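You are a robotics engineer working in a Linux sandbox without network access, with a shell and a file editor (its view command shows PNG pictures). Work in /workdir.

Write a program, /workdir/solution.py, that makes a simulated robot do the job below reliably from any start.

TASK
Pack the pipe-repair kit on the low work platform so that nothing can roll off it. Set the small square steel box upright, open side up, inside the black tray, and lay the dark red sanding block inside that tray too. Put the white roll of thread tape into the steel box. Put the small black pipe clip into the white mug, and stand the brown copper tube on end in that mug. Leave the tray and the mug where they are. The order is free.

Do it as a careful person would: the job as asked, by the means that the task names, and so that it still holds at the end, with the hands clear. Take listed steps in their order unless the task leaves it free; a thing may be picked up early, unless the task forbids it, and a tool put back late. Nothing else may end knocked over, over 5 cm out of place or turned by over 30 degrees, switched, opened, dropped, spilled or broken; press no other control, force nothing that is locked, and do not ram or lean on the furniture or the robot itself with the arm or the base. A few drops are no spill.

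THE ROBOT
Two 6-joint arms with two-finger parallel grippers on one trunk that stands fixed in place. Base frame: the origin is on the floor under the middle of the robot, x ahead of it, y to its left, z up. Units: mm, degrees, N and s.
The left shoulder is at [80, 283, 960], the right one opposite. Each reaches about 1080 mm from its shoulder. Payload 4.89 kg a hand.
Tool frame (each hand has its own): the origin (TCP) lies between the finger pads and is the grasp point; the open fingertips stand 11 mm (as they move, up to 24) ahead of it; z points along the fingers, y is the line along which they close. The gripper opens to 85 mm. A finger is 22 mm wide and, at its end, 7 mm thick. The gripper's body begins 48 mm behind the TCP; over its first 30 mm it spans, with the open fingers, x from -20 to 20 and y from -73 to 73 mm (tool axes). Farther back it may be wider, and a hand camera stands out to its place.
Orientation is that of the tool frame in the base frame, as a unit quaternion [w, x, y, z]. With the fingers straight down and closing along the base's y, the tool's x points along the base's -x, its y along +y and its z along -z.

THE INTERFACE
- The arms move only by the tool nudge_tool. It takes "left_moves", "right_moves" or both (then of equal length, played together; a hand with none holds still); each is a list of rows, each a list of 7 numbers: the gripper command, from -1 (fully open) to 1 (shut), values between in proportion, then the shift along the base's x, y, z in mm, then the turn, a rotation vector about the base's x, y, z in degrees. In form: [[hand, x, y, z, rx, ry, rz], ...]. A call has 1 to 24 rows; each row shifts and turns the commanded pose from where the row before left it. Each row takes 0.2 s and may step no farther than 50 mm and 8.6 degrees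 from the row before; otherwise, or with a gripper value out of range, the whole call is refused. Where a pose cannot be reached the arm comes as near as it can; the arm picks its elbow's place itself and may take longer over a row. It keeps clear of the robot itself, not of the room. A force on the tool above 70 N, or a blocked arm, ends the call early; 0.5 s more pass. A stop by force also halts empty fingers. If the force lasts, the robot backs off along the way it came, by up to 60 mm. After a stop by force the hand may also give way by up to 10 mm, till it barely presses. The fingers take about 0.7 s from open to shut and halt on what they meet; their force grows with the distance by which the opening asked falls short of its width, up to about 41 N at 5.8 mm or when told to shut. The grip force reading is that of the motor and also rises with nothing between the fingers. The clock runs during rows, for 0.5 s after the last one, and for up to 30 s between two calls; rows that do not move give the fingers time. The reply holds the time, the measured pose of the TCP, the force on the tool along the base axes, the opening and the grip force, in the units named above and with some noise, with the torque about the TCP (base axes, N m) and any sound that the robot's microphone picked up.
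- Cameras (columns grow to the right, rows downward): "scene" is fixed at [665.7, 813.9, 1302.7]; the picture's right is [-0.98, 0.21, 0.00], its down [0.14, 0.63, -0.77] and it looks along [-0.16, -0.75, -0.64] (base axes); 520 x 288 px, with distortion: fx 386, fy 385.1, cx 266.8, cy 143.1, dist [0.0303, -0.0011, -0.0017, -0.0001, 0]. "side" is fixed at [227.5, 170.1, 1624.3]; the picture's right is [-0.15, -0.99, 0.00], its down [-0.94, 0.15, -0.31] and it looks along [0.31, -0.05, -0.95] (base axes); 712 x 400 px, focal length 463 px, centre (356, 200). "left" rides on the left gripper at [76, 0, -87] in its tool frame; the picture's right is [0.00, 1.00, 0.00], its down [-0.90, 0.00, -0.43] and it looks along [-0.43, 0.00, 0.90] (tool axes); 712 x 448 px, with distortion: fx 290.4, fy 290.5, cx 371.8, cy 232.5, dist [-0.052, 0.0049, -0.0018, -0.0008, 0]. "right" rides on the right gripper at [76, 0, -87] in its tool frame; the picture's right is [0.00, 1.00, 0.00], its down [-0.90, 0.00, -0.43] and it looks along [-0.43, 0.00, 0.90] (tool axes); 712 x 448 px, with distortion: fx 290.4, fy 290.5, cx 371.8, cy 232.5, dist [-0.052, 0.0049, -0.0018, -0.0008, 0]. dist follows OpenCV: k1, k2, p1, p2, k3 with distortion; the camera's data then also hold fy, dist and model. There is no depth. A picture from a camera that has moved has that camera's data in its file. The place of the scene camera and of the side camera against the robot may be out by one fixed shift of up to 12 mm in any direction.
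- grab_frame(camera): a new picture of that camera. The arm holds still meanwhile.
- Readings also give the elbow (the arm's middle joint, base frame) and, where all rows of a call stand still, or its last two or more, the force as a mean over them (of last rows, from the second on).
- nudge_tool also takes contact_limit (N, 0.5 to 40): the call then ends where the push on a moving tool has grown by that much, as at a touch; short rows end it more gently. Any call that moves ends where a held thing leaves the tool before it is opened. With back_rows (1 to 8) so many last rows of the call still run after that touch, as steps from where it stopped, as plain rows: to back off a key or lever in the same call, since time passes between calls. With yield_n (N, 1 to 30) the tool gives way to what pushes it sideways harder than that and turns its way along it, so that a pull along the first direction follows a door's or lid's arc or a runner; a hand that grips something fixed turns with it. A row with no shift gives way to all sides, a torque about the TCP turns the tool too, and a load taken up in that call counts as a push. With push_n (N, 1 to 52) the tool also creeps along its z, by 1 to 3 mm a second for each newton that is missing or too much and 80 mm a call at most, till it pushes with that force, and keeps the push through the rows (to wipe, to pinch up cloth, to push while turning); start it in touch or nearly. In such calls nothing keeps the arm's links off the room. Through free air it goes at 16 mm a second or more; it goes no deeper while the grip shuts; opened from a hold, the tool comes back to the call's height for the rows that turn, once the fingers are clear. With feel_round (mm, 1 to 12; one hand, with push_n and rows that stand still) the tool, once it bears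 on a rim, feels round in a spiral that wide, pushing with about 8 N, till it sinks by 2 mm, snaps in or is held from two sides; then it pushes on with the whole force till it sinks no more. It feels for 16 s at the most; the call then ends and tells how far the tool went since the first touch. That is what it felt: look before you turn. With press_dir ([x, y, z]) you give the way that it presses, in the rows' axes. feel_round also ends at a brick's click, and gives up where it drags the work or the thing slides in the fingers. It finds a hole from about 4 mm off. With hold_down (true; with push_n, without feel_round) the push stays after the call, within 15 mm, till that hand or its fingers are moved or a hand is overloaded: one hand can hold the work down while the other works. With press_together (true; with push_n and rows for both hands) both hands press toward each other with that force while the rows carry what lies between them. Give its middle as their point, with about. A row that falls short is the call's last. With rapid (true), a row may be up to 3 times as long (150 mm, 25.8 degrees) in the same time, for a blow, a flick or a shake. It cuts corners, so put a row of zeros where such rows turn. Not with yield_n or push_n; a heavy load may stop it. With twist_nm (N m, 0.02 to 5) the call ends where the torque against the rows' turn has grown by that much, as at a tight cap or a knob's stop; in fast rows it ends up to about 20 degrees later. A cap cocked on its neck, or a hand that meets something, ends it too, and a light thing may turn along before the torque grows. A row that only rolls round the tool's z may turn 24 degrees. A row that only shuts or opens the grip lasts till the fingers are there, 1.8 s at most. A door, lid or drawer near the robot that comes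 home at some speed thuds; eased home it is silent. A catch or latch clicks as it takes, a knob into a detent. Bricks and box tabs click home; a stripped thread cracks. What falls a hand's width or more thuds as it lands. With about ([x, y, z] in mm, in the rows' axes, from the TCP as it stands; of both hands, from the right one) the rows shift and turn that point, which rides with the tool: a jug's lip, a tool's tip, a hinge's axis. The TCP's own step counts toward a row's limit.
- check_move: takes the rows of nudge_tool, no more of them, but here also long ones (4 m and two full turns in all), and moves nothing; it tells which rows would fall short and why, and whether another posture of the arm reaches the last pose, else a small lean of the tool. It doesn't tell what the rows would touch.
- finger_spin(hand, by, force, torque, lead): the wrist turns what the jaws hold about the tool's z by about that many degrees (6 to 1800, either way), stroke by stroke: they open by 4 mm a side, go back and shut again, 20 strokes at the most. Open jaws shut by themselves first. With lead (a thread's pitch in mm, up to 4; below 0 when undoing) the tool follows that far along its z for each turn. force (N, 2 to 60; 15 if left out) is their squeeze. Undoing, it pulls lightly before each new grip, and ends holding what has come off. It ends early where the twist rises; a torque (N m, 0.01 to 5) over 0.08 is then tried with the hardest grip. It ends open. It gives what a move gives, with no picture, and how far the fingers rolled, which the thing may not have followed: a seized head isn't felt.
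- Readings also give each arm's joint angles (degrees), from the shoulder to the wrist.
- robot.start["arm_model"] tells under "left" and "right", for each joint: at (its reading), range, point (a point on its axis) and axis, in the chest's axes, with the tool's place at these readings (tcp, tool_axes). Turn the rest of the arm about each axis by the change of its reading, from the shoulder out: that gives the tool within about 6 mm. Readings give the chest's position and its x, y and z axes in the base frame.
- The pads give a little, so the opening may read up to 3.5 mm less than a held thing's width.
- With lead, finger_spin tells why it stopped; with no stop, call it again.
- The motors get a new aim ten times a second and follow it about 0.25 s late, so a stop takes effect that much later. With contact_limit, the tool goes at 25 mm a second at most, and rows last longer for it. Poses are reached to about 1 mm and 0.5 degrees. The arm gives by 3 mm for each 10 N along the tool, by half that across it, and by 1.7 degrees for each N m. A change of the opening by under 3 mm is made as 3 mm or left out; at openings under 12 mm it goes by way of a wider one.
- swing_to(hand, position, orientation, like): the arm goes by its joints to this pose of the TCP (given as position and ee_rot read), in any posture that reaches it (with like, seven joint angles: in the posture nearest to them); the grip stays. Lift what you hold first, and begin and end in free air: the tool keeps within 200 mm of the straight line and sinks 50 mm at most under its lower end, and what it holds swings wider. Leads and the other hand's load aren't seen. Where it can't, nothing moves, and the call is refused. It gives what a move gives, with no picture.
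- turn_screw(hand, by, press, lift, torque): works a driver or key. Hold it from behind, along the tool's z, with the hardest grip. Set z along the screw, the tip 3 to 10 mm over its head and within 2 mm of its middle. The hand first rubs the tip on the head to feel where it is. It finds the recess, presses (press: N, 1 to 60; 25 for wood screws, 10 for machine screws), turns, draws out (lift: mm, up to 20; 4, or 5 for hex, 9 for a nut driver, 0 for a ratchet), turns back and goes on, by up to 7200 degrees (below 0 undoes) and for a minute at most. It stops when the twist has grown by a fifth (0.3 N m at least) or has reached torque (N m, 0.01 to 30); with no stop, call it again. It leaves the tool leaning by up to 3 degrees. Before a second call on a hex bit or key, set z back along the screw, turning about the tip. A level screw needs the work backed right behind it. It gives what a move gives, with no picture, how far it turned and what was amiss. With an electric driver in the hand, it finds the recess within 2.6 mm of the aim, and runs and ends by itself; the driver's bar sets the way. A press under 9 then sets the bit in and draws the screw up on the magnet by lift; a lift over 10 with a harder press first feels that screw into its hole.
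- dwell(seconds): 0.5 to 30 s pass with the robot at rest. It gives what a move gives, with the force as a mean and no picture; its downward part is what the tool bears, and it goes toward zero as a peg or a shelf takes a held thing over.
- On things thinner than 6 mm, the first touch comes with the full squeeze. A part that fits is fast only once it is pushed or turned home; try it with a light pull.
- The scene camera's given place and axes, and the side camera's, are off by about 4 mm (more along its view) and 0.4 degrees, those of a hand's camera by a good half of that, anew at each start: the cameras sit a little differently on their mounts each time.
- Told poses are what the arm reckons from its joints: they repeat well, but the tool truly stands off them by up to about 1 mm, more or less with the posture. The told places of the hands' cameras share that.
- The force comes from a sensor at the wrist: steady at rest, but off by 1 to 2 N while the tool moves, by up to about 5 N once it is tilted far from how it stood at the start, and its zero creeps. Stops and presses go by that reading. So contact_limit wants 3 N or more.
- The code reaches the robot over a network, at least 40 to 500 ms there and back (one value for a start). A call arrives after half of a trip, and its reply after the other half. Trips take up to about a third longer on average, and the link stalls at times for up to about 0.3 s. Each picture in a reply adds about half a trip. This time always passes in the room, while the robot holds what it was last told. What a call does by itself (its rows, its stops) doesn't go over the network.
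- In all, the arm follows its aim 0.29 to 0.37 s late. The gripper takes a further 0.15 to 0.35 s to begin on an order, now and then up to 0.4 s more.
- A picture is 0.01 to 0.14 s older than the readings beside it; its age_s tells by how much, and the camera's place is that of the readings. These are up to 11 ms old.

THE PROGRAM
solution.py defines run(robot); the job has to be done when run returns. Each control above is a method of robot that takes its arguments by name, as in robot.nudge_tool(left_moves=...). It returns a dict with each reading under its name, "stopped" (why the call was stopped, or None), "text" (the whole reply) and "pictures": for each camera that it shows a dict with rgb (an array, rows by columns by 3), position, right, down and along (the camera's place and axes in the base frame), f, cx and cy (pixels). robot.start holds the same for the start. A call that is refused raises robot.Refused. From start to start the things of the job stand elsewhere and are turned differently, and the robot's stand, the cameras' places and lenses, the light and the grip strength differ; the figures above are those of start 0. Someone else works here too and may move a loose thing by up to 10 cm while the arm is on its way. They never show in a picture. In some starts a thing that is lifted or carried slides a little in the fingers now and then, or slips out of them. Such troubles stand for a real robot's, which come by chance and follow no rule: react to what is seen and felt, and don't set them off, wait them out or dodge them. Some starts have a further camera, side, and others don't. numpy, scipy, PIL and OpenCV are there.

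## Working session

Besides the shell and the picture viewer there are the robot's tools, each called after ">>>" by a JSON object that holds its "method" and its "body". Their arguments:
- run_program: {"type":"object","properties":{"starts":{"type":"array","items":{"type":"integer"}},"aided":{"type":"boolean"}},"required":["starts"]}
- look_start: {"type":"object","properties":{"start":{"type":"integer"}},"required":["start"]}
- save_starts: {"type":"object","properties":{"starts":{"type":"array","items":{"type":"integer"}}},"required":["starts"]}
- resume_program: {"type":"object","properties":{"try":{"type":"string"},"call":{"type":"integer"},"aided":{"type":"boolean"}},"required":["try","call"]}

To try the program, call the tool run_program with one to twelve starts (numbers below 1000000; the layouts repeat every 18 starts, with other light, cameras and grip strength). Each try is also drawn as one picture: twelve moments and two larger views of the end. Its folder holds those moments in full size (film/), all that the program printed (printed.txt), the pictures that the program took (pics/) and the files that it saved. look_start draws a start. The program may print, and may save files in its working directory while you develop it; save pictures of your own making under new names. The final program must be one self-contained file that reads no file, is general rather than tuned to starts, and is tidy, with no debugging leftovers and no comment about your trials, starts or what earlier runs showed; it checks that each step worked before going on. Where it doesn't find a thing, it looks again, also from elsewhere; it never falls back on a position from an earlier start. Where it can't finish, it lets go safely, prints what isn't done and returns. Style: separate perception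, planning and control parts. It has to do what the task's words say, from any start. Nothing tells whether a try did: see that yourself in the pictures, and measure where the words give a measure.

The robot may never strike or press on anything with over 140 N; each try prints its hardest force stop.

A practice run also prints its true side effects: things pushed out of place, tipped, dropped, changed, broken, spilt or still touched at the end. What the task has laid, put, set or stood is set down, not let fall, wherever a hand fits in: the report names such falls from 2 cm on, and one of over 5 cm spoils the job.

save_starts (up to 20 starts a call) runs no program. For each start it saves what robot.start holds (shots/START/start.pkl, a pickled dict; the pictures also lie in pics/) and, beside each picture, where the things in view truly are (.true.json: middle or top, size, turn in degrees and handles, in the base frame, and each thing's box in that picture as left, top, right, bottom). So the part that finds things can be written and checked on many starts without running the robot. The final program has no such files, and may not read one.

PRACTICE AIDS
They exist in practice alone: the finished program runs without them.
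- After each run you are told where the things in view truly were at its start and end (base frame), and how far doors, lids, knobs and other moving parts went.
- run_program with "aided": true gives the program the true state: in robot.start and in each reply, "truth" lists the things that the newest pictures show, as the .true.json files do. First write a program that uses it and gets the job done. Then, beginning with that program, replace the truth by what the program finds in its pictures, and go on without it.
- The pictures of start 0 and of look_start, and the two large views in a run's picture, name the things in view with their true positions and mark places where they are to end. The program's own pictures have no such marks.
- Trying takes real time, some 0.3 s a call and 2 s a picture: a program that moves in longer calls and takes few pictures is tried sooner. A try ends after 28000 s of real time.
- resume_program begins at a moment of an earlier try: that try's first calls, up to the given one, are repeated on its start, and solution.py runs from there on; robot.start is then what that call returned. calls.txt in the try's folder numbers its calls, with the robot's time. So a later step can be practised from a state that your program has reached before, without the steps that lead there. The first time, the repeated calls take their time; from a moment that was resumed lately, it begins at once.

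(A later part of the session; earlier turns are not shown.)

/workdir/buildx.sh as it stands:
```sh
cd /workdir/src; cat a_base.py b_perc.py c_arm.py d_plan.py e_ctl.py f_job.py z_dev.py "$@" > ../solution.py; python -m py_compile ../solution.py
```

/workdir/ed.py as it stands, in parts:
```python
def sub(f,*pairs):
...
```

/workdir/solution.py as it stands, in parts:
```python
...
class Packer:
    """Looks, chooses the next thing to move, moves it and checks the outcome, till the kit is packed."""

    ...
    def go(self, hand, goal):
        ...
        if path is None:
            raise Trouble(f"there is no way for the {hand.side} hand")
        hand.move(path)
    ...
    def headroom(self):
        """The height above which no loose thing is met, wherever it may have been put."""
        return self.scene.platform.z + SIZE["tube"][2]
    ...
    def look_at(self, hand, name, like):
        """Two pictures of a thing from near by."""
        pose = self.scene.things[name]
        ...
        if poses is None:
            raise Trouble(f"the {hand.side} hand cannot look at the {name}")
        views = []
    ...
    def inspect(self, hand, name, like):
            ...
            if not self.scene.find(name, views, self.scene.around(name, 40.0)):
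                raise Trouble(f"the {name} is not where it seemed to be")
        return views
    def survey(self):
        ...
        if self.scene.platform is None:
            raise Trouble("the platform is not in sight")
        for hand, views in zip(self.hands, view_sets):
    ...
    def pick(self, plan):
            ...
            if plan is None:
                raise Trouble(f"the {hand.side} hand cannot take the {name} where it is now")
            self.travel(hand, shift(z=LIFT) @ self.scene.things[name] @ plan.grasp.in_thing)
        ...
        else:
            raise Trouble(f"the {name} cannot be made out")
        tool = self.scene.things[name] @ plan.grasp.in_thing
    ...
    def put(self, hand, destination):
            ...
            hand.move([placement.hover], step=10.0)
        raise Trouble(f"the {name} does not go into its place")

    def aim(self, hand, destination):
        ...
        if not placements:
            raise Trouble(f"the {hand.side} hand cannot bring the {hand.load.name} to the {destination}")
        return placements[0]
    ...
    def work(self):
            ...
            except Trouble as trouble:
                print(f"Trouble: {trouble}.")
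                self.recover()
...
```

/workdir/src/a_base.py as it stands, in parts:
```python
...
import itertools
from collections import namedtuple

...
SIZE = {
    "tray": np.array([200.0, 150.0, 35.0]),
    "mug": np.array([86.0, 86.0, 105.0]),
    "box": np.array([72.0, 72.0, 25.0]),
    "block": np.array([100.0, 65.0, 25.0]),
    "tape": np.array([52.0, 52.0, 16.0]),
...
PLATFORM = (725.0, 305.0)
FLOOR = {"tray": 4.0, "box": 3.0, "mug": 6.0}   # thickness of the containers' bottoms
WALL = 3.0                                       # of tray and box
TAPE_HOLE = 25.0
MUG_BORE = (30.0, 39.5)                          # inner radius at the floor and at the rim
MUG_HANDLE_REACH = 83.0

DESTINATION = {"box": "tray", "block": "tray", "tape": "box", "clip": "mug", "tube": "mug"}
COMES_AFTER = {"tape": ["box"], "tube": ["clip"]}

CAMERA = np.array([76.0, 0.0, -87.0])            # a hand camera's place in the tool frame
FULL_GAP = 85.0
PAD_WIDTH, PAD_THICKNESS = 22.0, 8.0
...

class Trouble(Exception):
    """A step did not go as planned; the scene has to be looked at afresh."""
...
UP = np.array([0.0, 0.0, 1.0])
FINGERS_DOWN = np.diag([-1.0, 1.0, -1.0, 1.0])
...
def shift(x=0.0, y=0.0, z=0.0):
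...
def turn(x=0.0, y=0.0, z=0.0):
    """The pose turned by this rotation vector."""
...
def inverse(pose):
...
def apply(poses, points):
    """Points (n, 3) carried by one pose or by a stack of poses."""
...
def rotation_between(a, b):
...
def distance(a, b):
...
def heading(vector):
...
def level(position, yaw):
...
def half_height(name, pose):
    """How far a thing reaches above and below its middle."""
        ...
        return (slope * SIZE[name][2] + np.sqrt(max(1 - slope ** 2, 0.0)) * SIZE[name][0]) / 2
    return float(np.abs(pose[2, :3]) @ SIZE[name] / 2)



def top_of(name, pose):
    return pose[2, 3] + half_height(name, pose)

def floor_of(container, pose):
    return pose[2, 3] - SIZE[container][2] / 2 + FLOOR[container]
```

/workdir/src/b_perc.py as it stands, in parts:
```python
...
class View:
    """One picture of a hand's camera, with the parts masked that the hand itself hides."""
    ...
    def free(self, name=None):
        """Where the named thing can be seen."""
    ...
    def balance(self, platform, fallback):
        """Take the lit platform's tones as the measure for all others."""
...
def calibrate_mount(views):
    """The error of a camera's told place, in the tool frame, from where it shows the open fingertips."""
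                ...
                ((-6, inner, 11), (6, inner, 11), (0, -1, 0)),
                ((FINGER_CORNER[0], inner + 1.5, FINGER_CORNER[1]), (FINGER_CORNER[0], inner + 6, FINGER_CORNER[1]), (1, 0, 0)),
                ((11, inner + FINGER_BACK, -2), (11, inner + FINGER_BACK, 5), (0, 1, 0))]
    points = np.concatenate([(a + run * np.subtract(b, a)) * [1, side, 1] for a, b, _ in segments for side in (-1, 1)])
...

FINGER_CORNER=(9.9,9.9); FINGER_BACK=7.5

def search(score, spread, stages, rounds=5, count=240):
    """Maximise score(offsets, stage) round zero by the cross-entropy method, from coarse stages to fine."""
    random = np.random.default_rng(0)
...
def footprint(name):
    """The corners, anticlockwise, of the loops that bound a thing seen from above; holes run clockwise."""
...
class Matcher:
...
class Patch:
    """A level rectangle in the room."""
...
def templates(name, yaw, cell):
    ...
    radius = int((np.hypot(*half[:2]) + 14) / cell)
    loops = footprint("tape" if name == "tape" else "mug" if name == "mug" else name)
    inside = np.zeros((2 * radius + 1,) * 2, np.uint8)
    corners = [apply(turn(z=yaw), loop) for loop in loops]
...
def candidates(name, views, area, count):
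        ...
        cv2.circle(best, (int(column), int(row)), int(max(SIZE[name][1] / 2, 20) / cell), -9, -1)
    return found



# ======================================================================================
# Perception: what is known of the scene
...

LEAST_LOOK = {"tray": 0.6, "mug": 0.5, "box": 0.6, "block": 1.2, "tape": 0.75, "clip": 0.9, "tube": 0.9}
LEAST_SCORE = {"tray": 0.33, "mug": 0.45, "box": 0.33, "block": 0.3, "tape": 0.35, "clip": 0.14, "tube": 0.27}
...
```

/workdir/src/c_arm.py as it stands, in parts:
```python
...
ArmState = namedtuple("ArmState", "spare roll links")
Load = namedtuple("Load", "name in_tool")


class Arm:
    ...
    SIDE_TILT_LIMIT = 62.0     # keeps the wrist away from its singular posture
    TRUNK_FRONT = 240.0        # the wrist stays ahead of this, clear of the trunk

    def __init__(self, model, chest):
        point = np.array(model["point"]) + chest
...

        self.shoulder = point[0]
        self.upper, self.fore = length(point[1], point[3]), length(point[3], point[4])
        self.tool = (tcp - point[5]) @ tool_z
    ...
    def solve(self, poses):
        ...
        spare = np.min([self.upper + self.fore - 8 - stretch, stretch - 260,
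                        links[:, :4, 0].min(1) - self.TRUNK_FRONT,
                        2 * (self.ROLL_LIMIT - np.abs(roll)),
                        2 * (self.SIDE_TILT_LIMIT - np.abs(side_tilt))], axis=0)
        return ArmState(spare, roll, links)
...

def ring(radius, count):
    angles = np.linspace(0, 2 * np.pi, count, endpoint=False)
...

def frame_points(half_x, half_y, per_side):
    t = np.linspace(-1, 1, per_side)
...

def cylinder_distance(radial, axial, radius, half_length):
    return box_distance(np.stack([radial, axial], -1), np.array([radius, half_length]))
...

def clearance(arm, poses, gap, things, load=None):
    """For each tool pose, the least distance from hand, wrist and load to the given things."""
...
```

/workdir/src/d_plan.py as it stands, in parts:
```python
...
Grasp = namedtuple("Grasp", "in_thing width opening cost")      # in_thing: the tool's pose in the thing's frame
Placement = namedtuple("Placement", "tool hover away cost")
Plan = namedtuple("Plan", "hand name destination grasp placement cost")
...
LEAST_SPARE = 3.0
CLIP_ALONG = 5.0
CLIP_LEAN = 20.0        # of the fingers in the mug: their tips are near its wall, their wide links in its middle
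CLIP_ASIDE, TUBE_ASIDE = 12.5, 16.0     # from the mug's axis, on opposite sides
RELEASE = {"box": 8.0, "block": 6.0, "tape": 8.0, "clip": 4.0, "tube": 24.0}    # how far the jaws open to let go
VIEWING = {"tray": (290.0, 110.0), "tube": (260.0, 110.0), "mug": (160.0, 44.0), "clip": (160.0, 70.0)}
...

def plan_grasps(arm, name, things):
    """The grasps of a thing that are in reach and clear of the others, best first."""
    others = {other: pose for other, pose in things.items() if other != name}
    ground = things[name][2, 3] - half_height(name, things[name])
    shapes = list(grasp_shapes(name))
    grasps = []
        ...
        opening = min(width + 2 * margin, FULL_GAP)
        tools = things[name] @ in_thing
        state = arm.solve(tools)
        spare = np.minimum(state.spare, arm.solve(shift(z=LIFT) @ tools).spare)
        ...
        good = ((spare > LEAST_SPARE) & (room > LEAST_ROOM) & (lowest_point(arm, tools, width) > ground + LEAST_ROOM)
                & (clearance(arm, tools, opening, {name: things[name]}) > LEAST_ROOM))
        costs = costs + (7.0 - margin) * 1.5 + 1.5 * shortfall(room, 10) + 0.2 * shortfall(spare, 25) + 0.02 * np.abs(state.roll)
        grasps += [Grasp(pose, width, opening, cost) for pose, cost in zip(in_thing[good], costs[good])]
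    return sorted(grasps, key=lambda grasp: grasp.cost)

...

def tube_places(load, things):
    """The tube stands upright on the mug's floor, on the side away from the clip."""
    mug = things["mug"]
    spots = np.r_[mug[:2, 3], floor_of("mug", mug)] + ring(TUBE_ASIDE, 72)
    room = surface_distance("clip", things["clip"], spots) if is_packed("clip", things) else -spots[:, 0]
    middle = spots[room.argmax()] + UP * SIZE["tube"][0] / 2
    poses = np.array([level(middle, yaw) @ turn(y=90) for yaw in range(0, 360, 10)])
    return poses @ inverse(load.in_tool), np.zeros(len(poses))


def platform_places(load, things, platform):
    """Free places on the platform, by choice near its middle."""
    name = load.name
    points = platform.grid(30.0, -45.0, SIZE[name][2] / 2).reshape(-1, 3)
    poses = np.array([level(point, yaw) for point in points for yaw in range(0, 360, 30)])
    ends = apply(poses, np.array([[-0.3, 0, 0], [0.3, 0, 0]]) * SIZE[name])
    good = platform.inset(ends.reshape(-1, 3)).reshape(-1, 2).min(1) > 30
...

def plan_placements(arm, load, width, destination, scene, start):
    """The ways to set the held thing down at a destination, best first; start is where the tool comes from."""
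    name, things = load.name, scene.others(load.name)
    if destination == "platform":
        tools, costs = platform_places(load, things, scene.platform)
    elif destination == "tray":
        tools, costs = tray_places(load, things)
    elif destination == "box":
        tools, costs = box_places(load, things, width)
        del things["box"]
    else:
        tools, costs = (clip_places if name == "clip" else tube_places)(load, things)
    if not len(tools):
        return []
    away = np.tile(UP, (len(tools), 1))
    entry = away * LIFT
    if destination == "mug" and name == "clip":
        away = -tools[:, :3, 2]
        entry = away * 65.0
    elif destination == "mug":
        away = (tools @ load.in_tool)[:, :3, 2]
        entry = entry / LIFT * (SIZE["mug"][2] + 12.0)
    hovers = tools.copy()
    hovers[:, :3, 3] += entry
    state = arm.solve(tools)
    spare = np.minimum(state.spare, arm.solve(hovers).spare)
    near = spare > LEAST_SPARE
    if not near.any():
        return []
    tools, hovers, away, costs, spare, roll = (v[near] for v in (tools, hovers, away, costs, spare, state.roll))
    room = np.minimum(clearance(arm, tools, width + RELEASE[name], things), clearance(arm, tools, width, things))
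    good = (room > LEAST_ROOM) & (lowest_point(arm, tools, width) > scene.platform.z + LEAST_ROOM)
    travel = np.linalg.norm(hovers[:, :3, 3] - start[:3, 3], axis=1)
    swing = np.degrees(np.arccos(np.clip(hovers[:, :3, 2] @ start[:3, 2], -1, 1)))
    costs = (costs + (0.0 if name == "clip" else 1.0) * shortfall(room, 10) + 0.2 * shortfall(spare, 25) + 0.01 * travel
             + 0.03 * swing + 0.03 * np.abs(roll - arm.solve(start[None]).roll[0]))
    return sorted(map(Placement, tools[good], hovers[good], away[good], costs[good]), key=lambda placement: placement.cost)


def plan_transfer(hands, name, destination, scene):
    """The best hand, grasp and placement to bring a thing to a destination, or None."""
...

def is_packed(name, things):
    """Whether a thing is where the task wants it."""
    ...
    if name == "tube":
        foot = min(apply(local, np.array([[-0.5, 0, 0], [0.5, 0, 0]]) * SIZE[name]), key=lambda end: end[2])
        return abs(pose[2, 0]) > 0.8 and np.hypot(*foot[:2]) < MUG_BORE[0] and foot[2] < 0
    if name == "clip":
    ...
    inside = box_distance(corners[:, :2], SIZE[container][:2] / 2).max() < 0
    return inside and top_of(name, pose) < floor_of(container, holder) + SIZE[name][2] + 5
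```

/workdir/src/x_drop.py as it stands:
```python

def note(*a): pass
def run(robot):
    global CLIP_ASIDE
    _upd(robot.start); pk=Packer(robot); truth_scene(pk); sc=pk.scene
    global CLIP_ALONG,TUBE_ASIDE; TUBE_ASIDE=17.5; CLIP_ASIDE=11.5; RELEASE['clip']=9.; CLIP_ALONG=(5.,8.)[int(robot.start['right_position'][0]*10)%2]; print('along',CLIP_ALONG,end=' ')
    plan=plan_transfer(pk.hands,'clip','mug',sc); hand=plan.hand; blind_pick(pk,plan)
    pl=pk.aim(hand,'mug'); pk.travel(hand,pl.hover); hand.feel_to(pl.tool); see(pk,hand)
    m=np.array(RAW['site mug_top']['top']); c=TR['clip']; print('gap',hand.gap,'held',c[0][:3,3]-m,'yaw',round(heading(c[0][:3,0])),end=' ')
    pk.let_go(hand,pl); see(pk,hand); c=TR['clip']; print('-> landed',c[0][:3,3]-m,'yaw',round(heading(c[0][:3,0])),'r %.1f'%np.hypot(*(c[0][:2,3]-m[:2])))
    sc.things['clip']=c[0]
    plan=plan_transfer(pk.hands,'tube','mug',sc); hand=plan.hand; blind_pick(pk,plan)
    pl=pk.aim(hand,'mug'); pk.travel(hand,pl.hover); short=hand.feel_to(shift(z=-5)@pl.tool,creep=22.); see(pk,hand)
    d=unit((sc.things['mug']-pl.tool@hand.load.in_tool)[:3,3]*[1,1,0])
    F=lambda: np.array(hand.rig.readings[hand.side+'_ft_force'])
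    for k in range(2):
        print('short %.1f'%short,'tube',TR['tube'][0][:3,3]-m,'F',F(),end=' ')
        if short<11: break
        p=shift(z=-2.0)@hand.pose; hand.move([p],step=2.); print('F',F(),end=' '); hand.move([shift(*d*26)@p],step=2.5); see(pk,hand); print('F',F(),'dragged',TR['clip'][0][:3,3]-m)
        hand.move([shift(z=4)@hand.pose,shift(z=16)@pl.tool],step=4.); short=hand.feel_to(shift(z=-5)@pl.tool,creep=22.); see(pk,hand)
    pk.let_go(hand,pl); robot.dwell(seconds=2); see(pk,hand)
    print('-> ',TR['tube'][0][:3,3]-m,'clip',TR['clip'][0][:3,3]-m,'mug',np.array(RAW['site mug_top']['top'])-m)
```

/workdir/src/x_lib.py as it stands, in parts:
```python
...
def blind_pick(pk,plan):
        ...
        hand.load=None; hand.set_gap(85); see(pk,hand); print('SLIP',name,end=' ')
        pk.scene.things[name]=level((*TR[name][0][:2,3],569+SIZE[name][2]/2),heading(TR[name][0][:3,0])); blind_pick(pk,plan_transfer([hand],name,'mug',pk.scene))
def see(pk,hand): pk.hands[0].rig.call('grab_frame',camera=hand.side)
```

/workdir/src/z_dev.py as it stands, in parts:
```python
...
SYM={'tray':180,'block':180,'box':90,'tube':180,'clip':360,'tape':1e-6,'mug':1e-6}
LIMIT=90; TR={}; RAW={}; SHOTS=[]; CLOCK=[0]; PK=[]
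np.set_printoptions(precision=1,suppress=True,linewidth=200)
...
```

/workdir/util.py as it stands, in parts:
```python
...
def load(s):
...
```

```bash
cd /workdir; cp -r src src_v1; python - <<'E'
from ed import sub
# ---------- base ----------
sub('a_base.py','''FLOOR = {"tray": 4.0, "box": 3.0, "mug": 6.0}   # thickness of the containers' bottoms
WALL = 3.0                                       # of tray and box
TAPE_HOLE = 25.0
MUG_BORE = (30.0, 39.5)                          # inner radius at the floor and at the rim
''','''FLOOR = {"tray": 4.0, "box": 3.0, "mug": 6.0, "block": 25.0}     # how high above its foot a thing bears another
WALL = 3.0                                      # of tray and box
TAPE_HOLE = 25.0
MUG_BORE = (30.0, 39.5)                         # inner radius at the floor and at the rim
''','''CAMERA = np.array([76.0, 0.0, -87.0])            # a hand camera's place in the tool frame
''','''CAMERA = np.array([76.0, 0.0, -87.0])           # a hand camera's place in the tool frame
''','''    return float(np.abs(pose[2, :3]) @ SIZE[name] / 2)



''','''    return float(np.abs(pose[2, :3]) @ SIZE[name] / 2)


''','''def floor_of(container, pose):
    return pose[2, 3] - SIZE[container][2] / 2 + FLOOR[container]''','''def floor_of(container, pose):
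    return pose[2, 3] - SIZE[container][2] / 2 + FLOOR[container]


def ring(radius, count):
    angles = np.linspace(0, 2 * np.pi, count, endpoint=False)
    return radius * np.stack([np.cos(angles), np.sin(angles), 0 * angles], -1)


def box_distance(points, half):
    beyond = np.abs(points) - half
    return np.linalg.norm(np.maximum(beyond, 0), axis=-1) + np.minimum(beyond.max(-1), 0)


def cylinder_distance(radial, axial, radius, half_length):
    return box_distance(np.stack([radial, axial], -1), np.array([radius, half_length]))


def surface_distance(name, pose, points):
    """Signed distance from points to a thing. Containers are hollow, and the mug may have its handle anywhere."""
    p = (points - pose[:3, 3]) @ pose[:3, :3]
    half = SIZE[name] / 2
    radial = np.hypot(p[..., 0], p[..., 1])
    if name == "tube":
        return cylinder_distance(np.hypot(p[..., 1], p[..., 2]), p[..., 0], half[1], half[0])
    if name == "tape":
        return cylinder_distance(radial, p[..., 2], half[0], half[2])
    if name == "mug":
        solid = np.minimum(cylinder_distance(radial, p[..., 2], half[0], half[2]),
                           cylinder_distance(radial, p[..., 2] + 4, MUG_HANDLE_REACH, half[2] - 8))
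        hollow = np.interp(p[..., 2], (-half[2], half[2]), MUG_BORE) - radial
        return np.where(hollow > 0, np.hypot(hollow, np.maximum(p[..., 2] - half[2], 0)), solid)
    if name in ("tray", "box"):
        hollow = box_distance(p[..., :2], half[:2] - WALL)
        return np.maximum(box_distance(p, half), -hollow)
    return box_distance(p, half)


def covers(name, pose, point):
    """Whether a point lies above, below or in a thing."""
    x, y, z = apply(inverse(pose), np.array([[*point[:2], pose[2, 3]]]))[0]
    if name in ("tape", "mug"):
        return np.hypot(x, y) < SIZE[name][0] / 2
    return box_distance(np.array([x, y, z]), SIZE[name] / 2) < 0


def tube_foot(pose):
    """The middle of the end that the tube's x axis points to."""
    return pose[:3, 3] + pose[:3, 0] * SIZE["tube"][0] / 2''',
'''class Trouble(Exception):''','''Load = namedtuple("Load", "name in_tool")       # a held thing and its pose in the tool frame


class Trouble(Exception):''')
s=open('/workdir/src/c_arm.py').read()
a=s.index('def ring(radius, count):'); b=s.index('def frame_points'); s=s[:a]+s[b:]
a=s.index('def cylinder_distance'); b=s.index('def clearance'); s=s[:a]+s[b:]
open('/workdir/src/c_arm.py','w').write(s)
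sub('c_arm.py','''Load = namedtuple("Load", "name in_tool")
''','','''    TRUNK_FRONT = 240.0        # the wrist stays ahead of this, clear of the trunk
''','''    TRUNK_FRONT = 240.0        # the wrist stays ahead of this, clear of the trunk
    OTHER_ARM = 250.0          # and this far from the other shoulder
''','''                        links[:, :4, 0].min(1) - self.TRUNK_FRONT,
''','''                        links[:, :4, 0].min(1) - self.TRUNK_FRONT,
                        np.linalg.norm(links - self.other_shoulder, axis=-1).min(1) - self.OTHER_ARM,
''','''        self.shoulder = point[0]
''','''        self.shoulder, self.other_shoulder = point[0], point[0] * [1, -1, 1]
''')
# ---------- perception ----------
sub('b_perc.py','''                ((FINGER_CORNER[0], inner + 1.5, FINGER_CORNER[1]), (FINGER_CORNER[0], inner + 6, FINGER_CORNER[1]), (1, 0, 0)),
                ((11, inner + FINGER_BACK, -2), (11, inner + FINGER_BACK, 5), (0, 1, 0))]''','''                ((9.9, inner + 1.5, 9.9), (9.9, inner + 6, 9.9), (1, 0, 0)),
                ((11, inner + 7.5, -2), (11, inner + 7.5, 5), (0, 1, 0))]''','''
FINGER_CORNER=(9.9,9.9); FINGER_BACK=7.5

''','''

''','''    loops = footprint("tape" if name == "tape" else "mug" if name == "mug" else name)
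''','''    loops = footprint(name)
''','''    return found



''','''    return found


''')
s=open('/workdir/src/b_perc.py').read()
s=s[:s.index('LEAST_LOOK = {')]+'''SEARCH_ORDER = ("mug", "tray", "block", "box", "tape", "tube", "clip")
SEEN_ON = {"block": ["tray"], "box": ["tray", "block"], "tape": ["tray", "block", "box"],
           "tube": ["tray", "block", "box"], "clip": ["block"]}
LEAST_LOOK = {"tray": 0.6, "mug": 0.5, "box": 0.6, "block": 1.2, "tape": 0.75, "clip": 0.9, "tube": 0.9}
LEAST_SCORE = {"tray": 0.33, "mug": 0.45, "box": 0.33, "block": 0.3, "tape": 0.35, "clip": 0.14, "tube": 0.27}
LEAST_SCORE_IN_MUG = 0.29
LEAST_FILL = {"tray": 0.4, "mug": 0.2, "box": 0.25, "block": 0.6, "tape": 0.4, "clip": 0.2, "tube": 0.15}
YAW_DOUBT = {"tray": 1.5, "mug": 0.0, "box": 4.0, "block": 4.0, "tape": 0.0, "clip": 10.0, "tube": 1.5}


def convincing(name, match):
    return match.seen > 0.2 and match.score > LEAST_SCORE[name] and match.fill > LEAST_FILL[name]


class Scene:
    """The platform and the poses of the things, as last seen."""

    def __init__(self):
        self.platform = None
        self.things = {}
        self.empty_spots = []      # (name, pose) where a thing seemed to be and was not
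        self.failed_grasps = []    # tool poses that did not get hold of anything

    def others(self, name):
        return {other: pose for other, pose in self.things.items() if other != name}

    def around(self, name, reach):
        """The patch of platform round a thing."""
        return Patch(level((*self.things[name][:2, 3], self.platform.z), 0), 2 * reach, 2 * reach)

    def support(self, name, point):
        """The height of what a thing would lie on at this point, or None where something else is seen there."""
        under = [other for other in SEARCH_ORDER[:SEARCH_ORDER.index(name)]
                 if other in self.things and covers(other, self.things[other], point)]
        if self.platform.inset(point)[0] < -25 or not set(under) <= set(SEEN_ON.get(name, [])):
            return None
        return max((floor_of(other, self.things[other]) for other in under), default=self.platform.z)

    def distrust(self, name):
        self.empty_spots.append((name, self.things[name]))

    def find(self, name, views, area):
        """Search an area for a thing and note its pose; tells whether it is there."""
        def credit(candidate):
            pose, look = candidate
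            return look - 0.25 * sum(other == name and distance(pose, spot) < 20 for other, spot in self.empty_spots)

        for pose, look in sorted(candidates(name, views, area, 6), key=credit, reverse=True):
            height = self.support(name, pose[:3, 3])
            if height is not None and credit((pose, look)) > LEAST_LOOK[name]:
                pose[2, 3] = height + SIZE[name][2] / 2
                match = fit(name, pose, views, (3, 3, 3, 0, 0, YAW_DOUBT[name]), hidden_by=self.others(name))
                note("look", name, look)
                if convincing(name, match):
                    self.things[name] = match.pose
                    return True
        return False

    def track(self, name, views, z_doubt=0.0):
        """Tell whether a thing is still about where it was, and refine the pose of one that is seen from near by."""
        pose = self.things[name]
        doubt = (0 if name == "tube" else 3, 3, z_doubt, 0, 0, YAW_DOUBT[name] / 2)
        match = fit(name, pose, views, doubt, axes=pose, hidden_by=self.others(name))
        if not convincing(name, match) or distance(match.pose, pose) > 9:
            return False
        if name not in ("mug", "tray"):
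            self.things[name] = match.pose
        return True

    def find_clip_in_mug(self, views):
        """Look for the clip's edges on the mug's dark floor."""
        mug = self.things["mug"]
        middle = (*mug[:2, 3], floor_of("mug", mug) + SIZE["clip"][2] / 2)
        steps = np.arange(-15.0, 15.1, 1.5)
        shifts = np.array([shift(x, y) for x in steps for y in steps if np.hypot(x, y) <= 15])
        found = []
        for yaw in range(0, 360, 8):
            poses = shifts @ level(middle, yaw)
            matchers = [Matcher("clip", level(middle, yaw), view, 0.7, colour=False) for view in views]
            scores = sum(m(poses) for m in matchers) / max(sum(m.total for m in matchers), 1.0)
            found.append((scores.max(), poses[scores.argmax()]))
        score, pose = max(found, key=lambda pair: pair[0])
        note("clip in mug", float(score), (pose - mug)[:2, 3], heading(pose[:3, 0]))
        if score > LEAST_SCORE_IN_MUG:
            self.things["clip"] = pose
        return score > LEAST_SCORE_IN_MUG

    def find_tube_in_mug(self, views):
        """Look for the tube in the mug: upright near its wall, or leaning on the rim."""
        mug = self.things["mug"]
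        floor = np.r_[mug[:2, 3], floor_of("mug", mug)]
        starts = [level(floor, yaw) @ shift(x=foot) @ turn(y=lean) @ shift(z=SIZE["tube"][0] / 2) @ turn(y=90)
                  for foot, lean in ((0, 0), (8, 0), (15, 0), (15, 7), (0, 15), (-15, 23)) for yaw in range(0, 360, 15)]

        def promise(pose):
            matchers = [Matcher("tube", pose, view, 3.0, self.others("tube")) for view in views]
            return sum(m(pose[None])[0] for m in matchers)

        matches = [fit("tube", pose, views, (4, 4, 4, 2, 2, 0), hidden_by=self.others("tube"))
                   for pose in sorted(starts, key=promise)[-3:]]
        best = max(matches, key=lambda match: match.score)
        if convincing("tube", best):
            self.things["tube"] = best.pose
        return convincing("tube", best)


def measure_load(view):
    """Where the held thing sits now, or None: between the pads it can only slide and turn in their plane."""
    name, in_tool = view.load
    before = view.tool @ in_tool
    for doubt in (1, 3):
        spread = (4 * doubt, 0.3, 3 * doubt, 0.3, (3 if name == "tube" else 6) * doubt, 0.3)
        match = fit(name, before, [view], spread, axes=view.tool)
        if convincing(name, match):
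            too_slight = name == "tube" and np.linalg.norm(tube_foot(match.pose) - tube_foot(before)) < 10
            return view.load if too_slight else Load(name, inverse(view.tool) @ match.pose)
    return None


'''
open('/workdir/src/b_perc.py','w').write(s)
# ---------- planning ----------
sub('d_plan.py','''Placement = namedtuple("Placement", "tool hover away cost")''','''Placement = namedtuple("Placement", "tool hover away cost")     # away: the hand's shift after letting go''',
'''CLIP_ALONG = 5.0
''','''CLIP_ALONG = -4.0
''','''CLIP_ASIDE, TUBE_ASIDE = 12.5, 16.0     # from the mug's axis, on opposite sides
''','''CLIP_ASIDE = 12.0       # from the mug's axis
''','"clip": 4.0, "tube": 24.0}','"clip": 7.0, "tube": 24.0}',
'''def plan_grasps(arm, name, things):
    """The grasps of a thing that are in reach and clear of the others, best first."""
    others = {other: pose for other, pose in things.items() if other != name}
    ground = things[name][2, 3] - half_height(name, things[name])
''','''def plan_grasps(arm, name, scene):
    """The grasps of a thing that are in reach and clear of the others, best first."""
    pose, others = scene.things[name], scene.others(name)
    ground = pose[2, 3] - half_height(name, pose)
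''','''        tools = things[name] @ in_thing
''','''        tools = pose @ in_thing
''','{name: things[name]}) > LEAST_ROOM))','{name: pose}) > LEAST_ROOM))',
'''        grasps += [Grasp(pose, width, opening, cost) for pose, cost in zip(in_thing[good], costs[good])]
''','''        for failed in scene.failed_grasps:
            alike = (np.linalg.norm((tools - failed)[:, :3, 3], axis=1) < 20) & (np.abs(tools[:, :3, 1] @ failed[:3, 1]) > 0.9)
            costs += 8.0 * alike
        grasps += [Grasp(held, width, opening, cost) for held, cost in zip(in_thing[good], costs[good])]
''')
s=open('/workdir/src/d_plan.py').read()
a=s.index('def tube_places'); b=s.index('def platform_places')
s=s[:a]+'''def tube_places(load, things):
    """The tube goes down the middle of the mug, upright."""
    middle = (*things["mug"][:2, 3], floor_of("mug", things["mug"]) + SIZE["tube"][0] / 2)
    poses = np.array([level(middle, yaw) @ turn(y=90) for yaw in range(0, 360, 10)])
    return poses @ inverse(load.in_tool), np.zeros(len(poses))


def free_side(things):
    """The direction from the mug's axis in which the clip leaves most of the floor free."""
    sides = ring(1.0, 72)
    spots = things["mug"][:3, 3] + 16.0 * sides
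    spots[:, 2] = things["clip"][2, 3]
    return sides[surface_distance("clip", things["clip"], spots).argmax()]


'''+s[b:]
a=s.index('def plan_placements'); b=s.index('def is_packed')
s=s[:a]+'''def plan_placements(arm, load, width, destination, scene, start):
    """The ways to set the held thing down at a destination, best first; start is where the tool comes from."""
    name, things = load.name, scene.others(load.name)
    if destination == "platform":
        tools, costs = platform_places(load, things, scene.platform)
    elif destination == "tray":
        tools, costs = tray_places(load, things)
    elif destination == "box":
        tools, costs = box_places(load, things, width)
        del things["box"]
    else:
        tools, costs = (clip_places if name == "clip" else tube_places)(load, things)
    if not len(tools):
        return []
    entry = away = np.tile(UP * LIFT, (len(tools), 1))
    if destination == "mug" and name == "clip":
        entry = away = -70.0 * tools[:, :3, 2]
    elif destination == "mug":
        entry, away = np.tile(UP * (SIZE["mug"][2] + 22.0), (len(tools), 1)), -110.0 * tools[:, :3, 2]
    hovers, exits = tools.copy(), tools.copy()
    hovers[:, :3, 3] += entry
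    exits[:, :3, 3] += away
    state = arm.solve(tools)
    spare = np.min([state.spare, arm.solve(hovers).spare, arm.solve(exits).spare], axis=0)
    near = spare > LEAST_SPARE
    if not near.any():
        return []
    tools, hovers, away, costs, spare, roll = (v[near] for v in (tools, hovers, away, costs, spare, state.roll))
    room = np.minimum(clearance(arm, tools, width + RELEASE[name], things), clearance(arm, tools, width, things))
    good = (room > LEAST_ROOM) & (lowest_point(arm, tools, width) > scene.platform.z + LEAST_ROOM)
    travel = np.linalg.norm(hovers[:, :3, 3] - start[:3, 3], axis=1)
    swing = np.degrees(np.arccos(np.clip(hovers[:, :3, 2] @ start[:3, 2], -1, 1)))
    costs = (costs + (0.0 if name == "clip" else 1.0) * shortfall(room, 10) + 0.2 * shortfall(spare, 25) + 0.01 * travel
             + 0.03 * swing + 0.03 * np.abs(roll - arm.solve(start[None]).roll[0]))
    return sorted(map(Placement, tools[good], hovers[good], away[good], costs[good]), key=lambda placement: placement.cost)


def plan_transfers(hands, name, destination, scene):
    """Ways, each of hand, grasp and placement, to bring a thing to a destination, best first."""
    def ways(hand):
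        for grasp in plan_grasps(hand.arm, name, scene):
            start = scene.things[name] @ grasp.in_thing
            placements = plan_placements(hand.arm, load_of(name, grasp), grasp.width, destination, scene, start)
            if placements:
                yield Plan(hand, name, destination, grasp, placements[0], grasp.cost + placements[0].cost)

    return sorted((plan for hand in hands for plan in itertools.islice(ways(hand), 8)), key=lambda plan: plan.cost)


'''+s[b:]
s=s.replace('''        foot = min(apply(local, np.array([[-0.5, 0, 0], [0.5, 0, 0]]) * SIZE[name]), key=lambda end: end[2])
        return abs(pose[2, 0]) > 0.8 and''','''        foot = tube_foot(local)
        return pose[2, 0] < -0.8 and''').replace('floor_of(container, holder) + SIZE[name][2] + 5','floor_of(container, holder) + SIZE[name][2] + 6.5')
s=s.rstrip()+'''


def plan_next(hands, names, scene, setbacks):
    """The next transfer among these things: that with fewest setbacks and most room, and the tall tube last.
    If there is none, one that may make room for the others."""
    ready = [name for name in names if not set(COMES_AFTER.get(name, [])) & set(names)]
    plans = [plan for name in ready for plan in plan_transfers(hands, name, DESTINATION[name], scene)[:1]]
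    if plans or not ready:
        return min(plans, key=lambda plan: (plan.name == "tube", setbacks[plan.name], plan.grasp.cost), default=None)
    moves = [(name, "platform") for name in names]
    if {"box", "block"} & set(ready):
        moves += [(name, "tray") for name in ("box", "block") if is_packed(name, scene.things)]

    def urgency(move):
        return setbacks[move[0]], min(distance(scene.things[move[0]], scene.things[name]) for name in ready)

    return next((plan for name, destination in sorted(moves, key=urgency)
                 for plan in plan_transfers(hands, name, destination, scene)), None)


'''
open('/workdir/src/d_plan.py','w').write(s)
sub('a_base.py','from collections import namedtuple','from collections import Counter, namedtuple')
E
cat > src/e_ctl.py <<'E'
# ======================================================================================
# Control
# ======================================================================================

class Touched(Trouble):
    """A guarded move met something."""


class Rig:
    """The robot with its newest readings."""

    def __init__(self, robot):
        self.robot = robot
        self.readings = robot.start
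        chest = np.array(robot.start["chest position"])
        self.hands = [Hand(self, side, Arm(robot.start["arm_model"][side], chest)) for side in ("left", "right")]

    def call(self, tool, **arguments):
        try:
            reply = getattr(self.robot, tool)(**arguments)
        except self.robot.Refused as refusal:
            raise Trouble(f"{tool} was refused: {refusal}") from refusal
        if "left_position" in reply:
            self.readings = reply
        return reply


class Hand:
    """One arm with its gripper and camera."""

    MAX_ROWS, MAX_SHIFT, MAX_TURN = 24, 48.0, 8.2

    def __init__(self, rig, side, arm):
        self.rig, self.side, self.arm = rig, side, arm
        self.command = -1.0
        self.load = None
        self.mount = np.zeros(3)    # correction of the camera's told place, in the tool frame
        self.white = None           # the platform's tones as this camera last saw them

    @property
    def pose(self):
        w, x, y, z = self.rig.readings[f"{self.side}_ee_rot"]
        pose = shift(*self.rig.readings[f"{self.side}_position"])
        pose[:3, :3] = Rotation.from_quat([x, y, z, w]).as_matrix()
        return pose

    @property
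    def gap(self):
        return float(self.rig.readings[f"{self.side}_finger_gap"])

    def is_at(self, pose, within, angle):
        return distance(self.pose, pose) < within and np.linalg.norm(rotation_between(self.pose, pose)) < angle

    def look(self):
        picture = self.rig.call("grab_frame", camera=self.side)["pictures"][self.side]
        return View(picture, self.pose, self.gap, self.mount, self.load)

    def set_gap(self, gap):
        self.command = float(np.clip(1 - 2 * gap / FULL_GAP, -1, 1))
        self._nudge([[self.command] + [0.0] * 6] * 3)

    def reaches(self, waypoints):
        """Whether the robot itself finds that the hand can follow a path."""
        poses = [self.pose]
        for goal in waypoints:
            count = 1 + int(self.arm.extent(poses[-1], goal)[1] / 45)
            poses += list(self.arm.line(poses[-1], goal, np.arange(1, count + 1) / count))
        return "fall short" not in self.rig.call("check_move", **{f"{self.side}_moves": self._rows(poses)})["text"]

    def move(self, waypoints, step=MAX_SHIFT, contact_limit=None):
        """Go along straight lines, gathering and losing speed gently; step is the most for one row."""
        poses = [self.pose]
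        for goal in waypoints:
            length, angle = self.arm.extent(poses[-1], goal)
            count = int(np.ceil(max(length / step, angle / self.MAX_TURN, 1e-6)))
            speeds = np.r_[0.5, np.ones(count - 1), 0.5] if step > 12 and count > 1 else np.ones(count)
            if length > 0.15 or angle > 0.1:
                poses += list(self.arm.line(poses[-1], goal, np.cumsum(speeds) / speeds.sum()))
        rows = self._rows(poses)
        options = {"contact_limit": contact_limit} if contact_limit else {}
        for first in range(0, len(rows), self.MAX_ROWS):
            self._nudge(rows[first:first + self.MAX_ROWS], **options)
        if not self.is_at(poses[-1], 6.0, 3.0):
            raise Trouble(f"the {self.side} hand fell short of its aim")

    def feel_to(self, goal, creep=8.0, force=3.5):
        """Go straight to a goal, the last stretch slowly, and stop at a touch; tells how far short that was."""
        length = distance(self.pose, goal)
        try:
            if length > creep + 2:
                self.move(self.arm.line(self.pose, goal, [1 - creep / length]), step=5.0, contact_limit=force + 1.5)
            self.move([goal], step=1.5, contact_limit=force)
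        except Touched:
            return distance(self.pose, goal)
        return 0.0

    def _rows(self, poses):
        return [[self.command, *(b - a)[:3, 3].tolist(), *rotation_between(a, b).tolist()] for a, b in zip(poses, poses[1:])]

    def _nudge(self, rows, **options):
        stopped = self.rig.call("nudge_tool", **{f"{self.side}_moves": rows}, **options)["stopped"] or ""
        if self.load and ("left the tool" in stopped or self.gap < 10):
            name, self.load = self.load.name, None
            raise Trouble(f"the {name} slipped out of the fingers")
        if "as much as was asked" in stopped:
            raise Touched(f"the {self.side} hand met something")
        if stopped:
            raise Trouble(stopped)


E
cat > src/f_job.py <<'E'
# ======================================================================================
# The job
# ======================================================================================

PARK = {"left": (600, 620, 980), "right": (560, -560, 980)}
LOOKOUTS = {"left": [(720, 300, 960), (620, 150, 960), (480, 300, 960)],
            "right": [(560, -60, 960), (800, -130, 940), (660, -280, 960)]}
OTHER_LOOKOUTS = [(0, 0, 0), (-50, 60, -30), (30, -60, -40)]    # shifts of them all, for looking again
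STAND_OFF = {"box": 1.0, "block": 1.0, "tape": 0.0, "clip": 0.0, "tube": -10.0}     # from a place, where its descent ends
EARLY_TOUCH = {"box": 5.0, "block": 5.0, "tape": 2.5, "clip": 12.0, "tube": 42.0}   # a touch before that is an obstacle
MOST_STEPS, MOST_SETBACKS, MOST_SEARCHES = 40, 6, 3


class Packer:
    """Looks, chooses the next thing to move, moves it and checks the outcome, till the kit is packed."""

    def __init__(self, robot):
        self.hands = Rig(robot).hands
        self.scene = Scene()
        self.setbacks = Counter()
        self.searches = 0       # surveys in a row that missed something
        self.stale = True       # whether the scene has to be surveyed before going on
        self.checked = False    # whether nothing was moved since the last survey

    # ---- moving about ----

    @property
    def headroom(self):
        """The height above which no loose thing is met, wherever it may have been put."""
        return self.scene.platform.z + SIZE["tube"][2]

    def obstacles(self, hand):
        return self.scene.others(hand.load and hand.load.name)

    def route(self, hand, goal):
        if self.scene.platform is None:
            return [goal]
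        return plan_route(hand.arm, hand.pose, goal, hand.gap, self.obstacles(hand), self.headroom, hand.load)

    def can_go(self, hand, goal, *onward):
        path = self.route(hand, goal)
        return path is not None and hand.reaches([*path, *onward])

    def go(self, hand, goal):
        path = self.route(hand, goal)
        if path is None:
            raise Trouble(f"there is no way for the {hand.side} hand")
        hand.move(path)

    def park(self, hand):
        goal = shift(*PARK[hand.side]) @ FINGERS_DOWN
        if distance(hand.pose, goal) > 20:
            self.go(hand, goal)

    def travel(self, hand, goal):
        """Go somewhere, with the other hand out of the way."""
        for other in self.hands:
            if other is not hand:
                self.park(other)
        self.go(hand, goal)

    # ---- looking ----

    def look(self, hand):
        view = hand.look()
        hand.white = view.balance(self.scene.platform, hand.white)
        return view

    def look_at(self, hand, name, like):
        """Two pictures of a thing from near by."""
        pose = self.scene.things[name]
        target = np.r_[pose[:2, 3], top_of(name, pose)]
        poses = plan_views(hand.arm, name, target, like, self.obstacles(hand), self.headroom, hand.load)
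        if poses is None:
            raise Trouble(f"the {hand.side} hand cannot look at the {name}")
        views = []
        for pose in sorted(poses, key=lambda pose: distance(pose, hand.pose)):
            self.travel(hand, pose)
            views.append(self.look(hand))
        return views

    def inspect(self, hand, name, like):
        """Find a thing anew from near by, following it if it has been moved."""
        for reach in (125.0, 40.0):
            before = self.scene.things[name]
            views = self.look_at(hand, name, like)
            if not self.scene.find(name, views, self.scene.around(name, reach)):
                self.scene.distrust(name)
                raise Trouble(f"the {name} is not where it seemed to be")
            if distance(before, self.scene.things[name]) < 30:
                break
        return views

    def overlook(self, hand):
        """Pictures of the whole workplace from one hand."""
        views = []
        for position in np.add(LOOKOUTS[hand.side], OTHER_LOOKOUTS[self.searches % len(OTHER_LOOKOUTS)]):
            self.travel(hand, shift(*position) @ FINGERS_DOWN)
            if hand.command > -1:
                hand.set_gap(FULL_GAP)
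            views.append(hand.look())
        if hand.white is None:
            hand.mount = calibrate_mount(views)
            for view in views:
                view.eye += view.tool[:3, :3] @ hand.mount
        return views

    def survey(self):
        """Find everything anew. Only a clip that was seen in the mug is taken to be there still."""
        scene = self.scene
        view_sets = [self.overlook(hand) for hand in self.hands]
        scene.platform = scene.platform or find_platform(view_sets)
        if scene.platform is None:
            self.searches += 1
            raise Trouble("the platform is not in sight")
        for hand, views in zip(self.hands, view_sets):
            for view in views:
                hand.white = view.balance(scene.platform, hand.white)
        views = sum(view_sets, [])
        was_in_mug = [name for name in ("clip", "tube") if is_packed(name, scene.things)]
        clip = inverse(scene.things["mug"]) @ scene.things["clip"] if "clip" in was_in_mug else None
        scene.things = {}
        for name in SEARCH_ORDER:
            in_mug = name in was_in_mug and "mug" in scene.things
            if in_mug and name == "clip":
                scene.things[name] = scene.things["mug"] @ clip
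            elif not (in_mug and scene.find_tube_in_mug(views)):
                scene.find(name, views, scene.platform)
        if "mug" in scene.things and "tube" not in scene.things:
            scene.find_tube_in_mug(views)
        if "mug" in scene.things and "clip" not in scene.things:
            hand = min(self.hands, key=lambda hand: np.linalg.norm(hand.arm.shoulder - scene.things["mug"][:3, 3]))
            scene.find_clip_in_mug(self.inspect(hand, "mug", hand.pose))
        missing = [name for name in SEARCH_ORDER if name not in scene.things]
        self.searches = self.searches + 1 if missing else 0
        self.stale, self.checked = 0 < self.searches < MOST_SEARCHES, True
        if missing:
            print("Not in sight:", ", ".join(missing))

    # ---- taking ----

    def approach(self, hand, name, destination, grasp):
        """Come to stand above a thing, making sure at the last moment that it is still there; gives the grasp."""
        scene = self.scene
        for _ in range(4):
            self.inspect(hand, name, scene.things[name] @ grasp.in_thing)
            for grasp in (plan.grasp for plan in plan_transfers([hand], name, destination, scene)):
                tool = scene.things[name] @ grasp.in_thing
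                if self.can_go(hand, shift(z=LIFT) @ tool, tool):
                    break
            else:
                raise Trouble(f"the {hand.side} hand cannot take the {name} where it is now")
            self.travel(hand, shift(z=LIFT) @ tool)
            if scene.track(name, [self.look(hand)]):
                return grasp
        scene.distrust(name)
        raise Trouble(f"the {name} cannot be made out")

    def pick(self, hand, name, grasp):
        tool = self.scene.things[name] @ grasp.in_thing
        above = shift(z=LIFT) @ tool
        hand.set_gap(grasp.opening)
        hand.move([above])
        if hand.feel_to(tool) < 2.5:
            hand.set_gap(0.0)
        if hand.command < 1 or abs(hand.gap - grasp.width) > 4.5:
            self.scene.failed_grasps.append(tool)
            if hand.gap < 10:
                self.scene.distrust(name)
            elif hand.command == 1:
                hand.set_gap(min(hand.gap + 8, FULL_GAP))
            hand.move([above], step=10.0)
            raise Trouble(f"the fingers did not get hold of the {name}")
        if name == "box" and is_packed("tape", self.scene.things):
            del self.scene.things["tape"]
            self.stale = True
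        hand.load = load_of(name, grasp)
        hand.move([above], step=10.0)
        self.look_at_load(hand)

    def look_at_load(self, hand):
        view = self.look(hand)
        hand.load = measure_load(view) or hand.load
        return view

    # ---- setting down ----

    def aim(self, hand, destination):
        """The best placement of the held thing that the arm can come to and leave."""
        for placement in plan_placements(hand.arm, hand.load, hand.gap, destination, self.scene, hand.pose)[:20]:
            onward = placement.tool, shift(*placement.away) @ placement.tool
            is_near = hand.is_at(placement.hover, LIFT, 10.0)
            if hand.reaches(onward) if is_near else self.can_go(hand, placement.hover, *onward):
                return placement
        raise Trouble(f"the {hand.side} hand cannot bring the {hand.load.name} to the {destination}")

    def line_up(self, hand, destination):
        """Hold the load over its place, aiming anew whenever it has slid or the container has shifted."""
        placement = self.aim(hand, destination)
        for attempt in range(4):
            self.travel(hand, placement.hover)
            view = self.look_at_load(hand)
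            if destination != "platform" and not self.scene.track(destination, [view]) and attempt == 0:
                self.inspect(hand, destination, hand.pose)
            placement = self.aim(hand, destination)
            if hand.is_at(placement.hover, 15.0, 8.0):
                break
        else:
            raise Trouble(f"the {hand.load.name} cannot be held still over the {destination}")
        if destination != "box":
            hand.move([placement.hover], step=10.0)
            return placement
        hand.move([shift(z=15.0) @ placement.tool], step=10.0)
        self.scene.track(destination, [view, self.look_at_load(hand)], 1.0)
        placement = self.aim(hand, destination)
        hand.move([shift(z=13.0) @ placement.tool], step=10.0)
        return placement

    def put(self, hand, destination):
        """Lower the held thing into its place, feeling for obstacles, and let go of it."""
        name = hand.load.name
        for _ in range(3):
            placement = self.line_up(hand, destination)
            short = hand.feel_to(shift(z=STAND_OFF[name]) @ placement.tool, creep=max(EARLY_TOUCH[name], 8.0))
            note("short", name, short)
            if short < EARLY_TOUCH[name]:
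                on_clip = short + STAND_OFF[name] > SIZE["clip"][2] / 3
                if (name, destination) == ("tube", "mug") and on_clip and is_packed("clip", self.scene.things):
                    self.stand_beside_clip(hand)
                return self.let_go(hand, placement.away)
            hand.move([placement.hover], step=10.0)
        raise Trouble(f"the {name} does not go into its place")

    def stand_beside_clip(self, hand):
        """With the tube's foot on the clip, draw that to the mug's wall and stand the tube on the floor opposite."""
        on_clip, side = hand.pose, free_side(self.scene.things)

        def foot_at(aside, height):
            return shift(*(aside * side + height * UP)) @ on_clip

        for _ in range(3):
            hand.move([shift(z=-2.0) @ hand.pose, foot_at(-11.0, -2.0)], step=2.5)
            hand.move([foot_at(-11.0, 7.0), foot_at(11.0, 7.0)], step=5.0)
            hand.feel_to(foot_at(20.0, 7.0))
            hand.feel_to(shift(*(-side - 24.0 * UP)) @ hand.pose, creep=24.0, force=5.0)
            note("sank", on_clip[2, 3] - hand.pose[2, 3], "aside", (hand.pose - on_clip)[:3, 3] @ side)
            if on_clip[2, 3] - hand.pose[2, 3] > 0.6 * SIZE["clip"][2]:
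                return
        hand.move([shift(z=7.0) @ hand.pose, foot_at(-8.0, 7.0)], step=5.0)
        hand.feel_to(foot_at(-8.0, -16.0), creep=24.0)

    def let_go(self, hand, away):
        (name, in_tool), hand.load = hand.load, None
        self.scene.things[name] = hand.pose @ in_tool
        hand.set_gap(min(hand.gap + RELEASE[name], FULL_GAP))
        hand.move([shift(*away) @ hand.pose], step=10.0)
        hand.set_gap(FULL_GAP)

    def confirm(self, hand, name, destination):
        """See that a thing has come to rest where it should."""
        if destination != "mug":
            self.inspect(hand, name, hand.pose)
        elif name == "tube":
            self.scene.find_tube_in_mug([self.look(hand)])
            self.stale = True
        else:
            del self.scene.things[name]
            self.scene.find_clip_in_mug(self.inspect(hand, "mug", hand.pose))
        note("packed", name, is_packed(name, self.scene.things))
        if destination != "platform" and not is_packed(name, self.scene.things):
            raise Trouble(f"the {name} is not seen in the {destination}")

    # ---- the order of work ----

    def transfer(self, plan):
        hand, name, destination = plan.hand, plan.name, plan.destination
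        self.checked = False
        if destination != "platform":
            views = self.inspect(hand, destination, plan.placement.tool)
            if name == "tube" and is_packed("clip", self.scene.things):
                self.scene.find_clip_in_mug(views)
        self.pick(hand, name, self.approach(hand, name, destination, plan.grasp))
        self.put(hand, destination)
        self.confirm(hand, name, destination)

    def unpacked(self):
        return [name for name in DESTINATION if not is_packed(name, self.scene.things)]

    def step(self):
        """Do the next thing that is due; tells whether there was one."""
        for hand in self.hands:
            if hand.load:
                self.put(hand, "platform")
        if self.stale:
            self.survey()
            return True
        names = [name for name in self.unpacked()
                 if {name, DESTINATION[name]} <= set(self.scene.things) and self.setbacks[name] < MOST_SETBACKS]
        plan = plan_next(self.hands, names, self.scene, self.setbacks)
        if plan is None:
            self.stale = not self.checked
            return self.stale
        note("plan", plan.name, plan.destination, (plan.hand.side, round(plan.cost)))
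        self.setbacks[plan.name] += 1
        self.transfer(plan)
        return True

    def finish(self):
        """Set down what is still held, take the hands away and tell how far the job is done."""
        for hand in self.hands:
            try:
                if hand.load:
                    hand.feel_to(shift(z=self.scene.platform.z - hand.pose[2, 3]) @ hand.pose)
                    self.let_go(hand, UP * LIFT)
                self.park(hand)
            except Trouble as trouble:
                print(f"Trouble: {trouble}.")
        for name in self.unpacked():
            print(f"Not done: the {name} is not seen in the {DESTINATION[name]}.")
        if not self.unpacked():
            print("The kit is packed.")

    def work(self):
        for _ in range(MOST_STEPS):
            try:
                if not self.step():
                    break
            except Trouble as trouble:
                print(f"Trouble: {trouble}.")
                self.stale = True
        self.finish()


def run(robot):
    Packer(robot).work()
E
python - <<'E'
from ed import sub
sub('x_lib.py',"plan_transfer([hand],name,'mug',pk.scene)","plan_transfers([hand],name,'mug',pk.scene)[0]")
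sub('z_dev.py','LIMIT=90','LIMIT=110')
open('/workdir/src/x_drop.py','w').write('''
def note(*a):
    if a[0] in('sank','short'): print(*[round(x,1) if isinstance(x,float) else x for x in a],end='; ')
def line_up(self,hand,dest):
    pl=self.aim(hand,dest); self.travel(hand,pl.hover); return pl
Packer.line_up=line_up
def run(robot):
    global CLIP_ALONG
    _upd(robot.start); pk=Packer(robot); truth_scene(pk); sc=pk.scene
    CLIP_ALONG=(-2.5,-5.)[int(robot.start['right_position'][0]*10)%2]; print('along',CLIP_ALONG,end=' ')
    plan=plan_transfers(pk.hands,'clip','mug',sc)[0]; hand=plan.hand; blind_pick(pk,plan)
    pl=pk.aim(hand,'mug'); pk.travel(hand,pl.hover); hand.feel_to(pl.tool); see(pk,hand)
    m=np.array(RAW['site mug_top']['top']); c=TR['clip']; print('gap',hand.gap,'held',c[0][:3,3]-m,'yaw',round(heading(c[0][:3,0])),end=' ')
    pk.let_go(hand,pl.away); see(pk,hand); c=TR['clip']; print('-> landed',c[0][:3,3]-m,'yaw',round(heading(c[0][:3,0])),'r %.1f'%np.hypot(*(c[0][:2,3]-m[:2])))
    sc.things['clip']=c[0]
    plan=plan_transfers(pk.hands,'tube','mug',sc)[0]; hand=plan.hand; blind_pick(pk,plan)
    e=np.random.default_rng(int(robot.start['right_position'][1]*10)%1000).normal(0,2,3); sc.things['mug']=shift(*e)@sc.things['mug']; sc.things['clip']=shift(*e)@sc.things['clip']
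    pk.put(hand,'mug'); robot.dwell(seconds=2); see(pk,hand); m2=np.array(RAW['site mug_top']['top'])
    print('err',e,'-> ',TR['tube'][0][:3,3]-m2,'clip',TR['clip'][0][:3,3]-m2,'mug',m2-m)
''')
E
./buildx.sh x_lib.py x_drop.py
```

```text
(no output)
```

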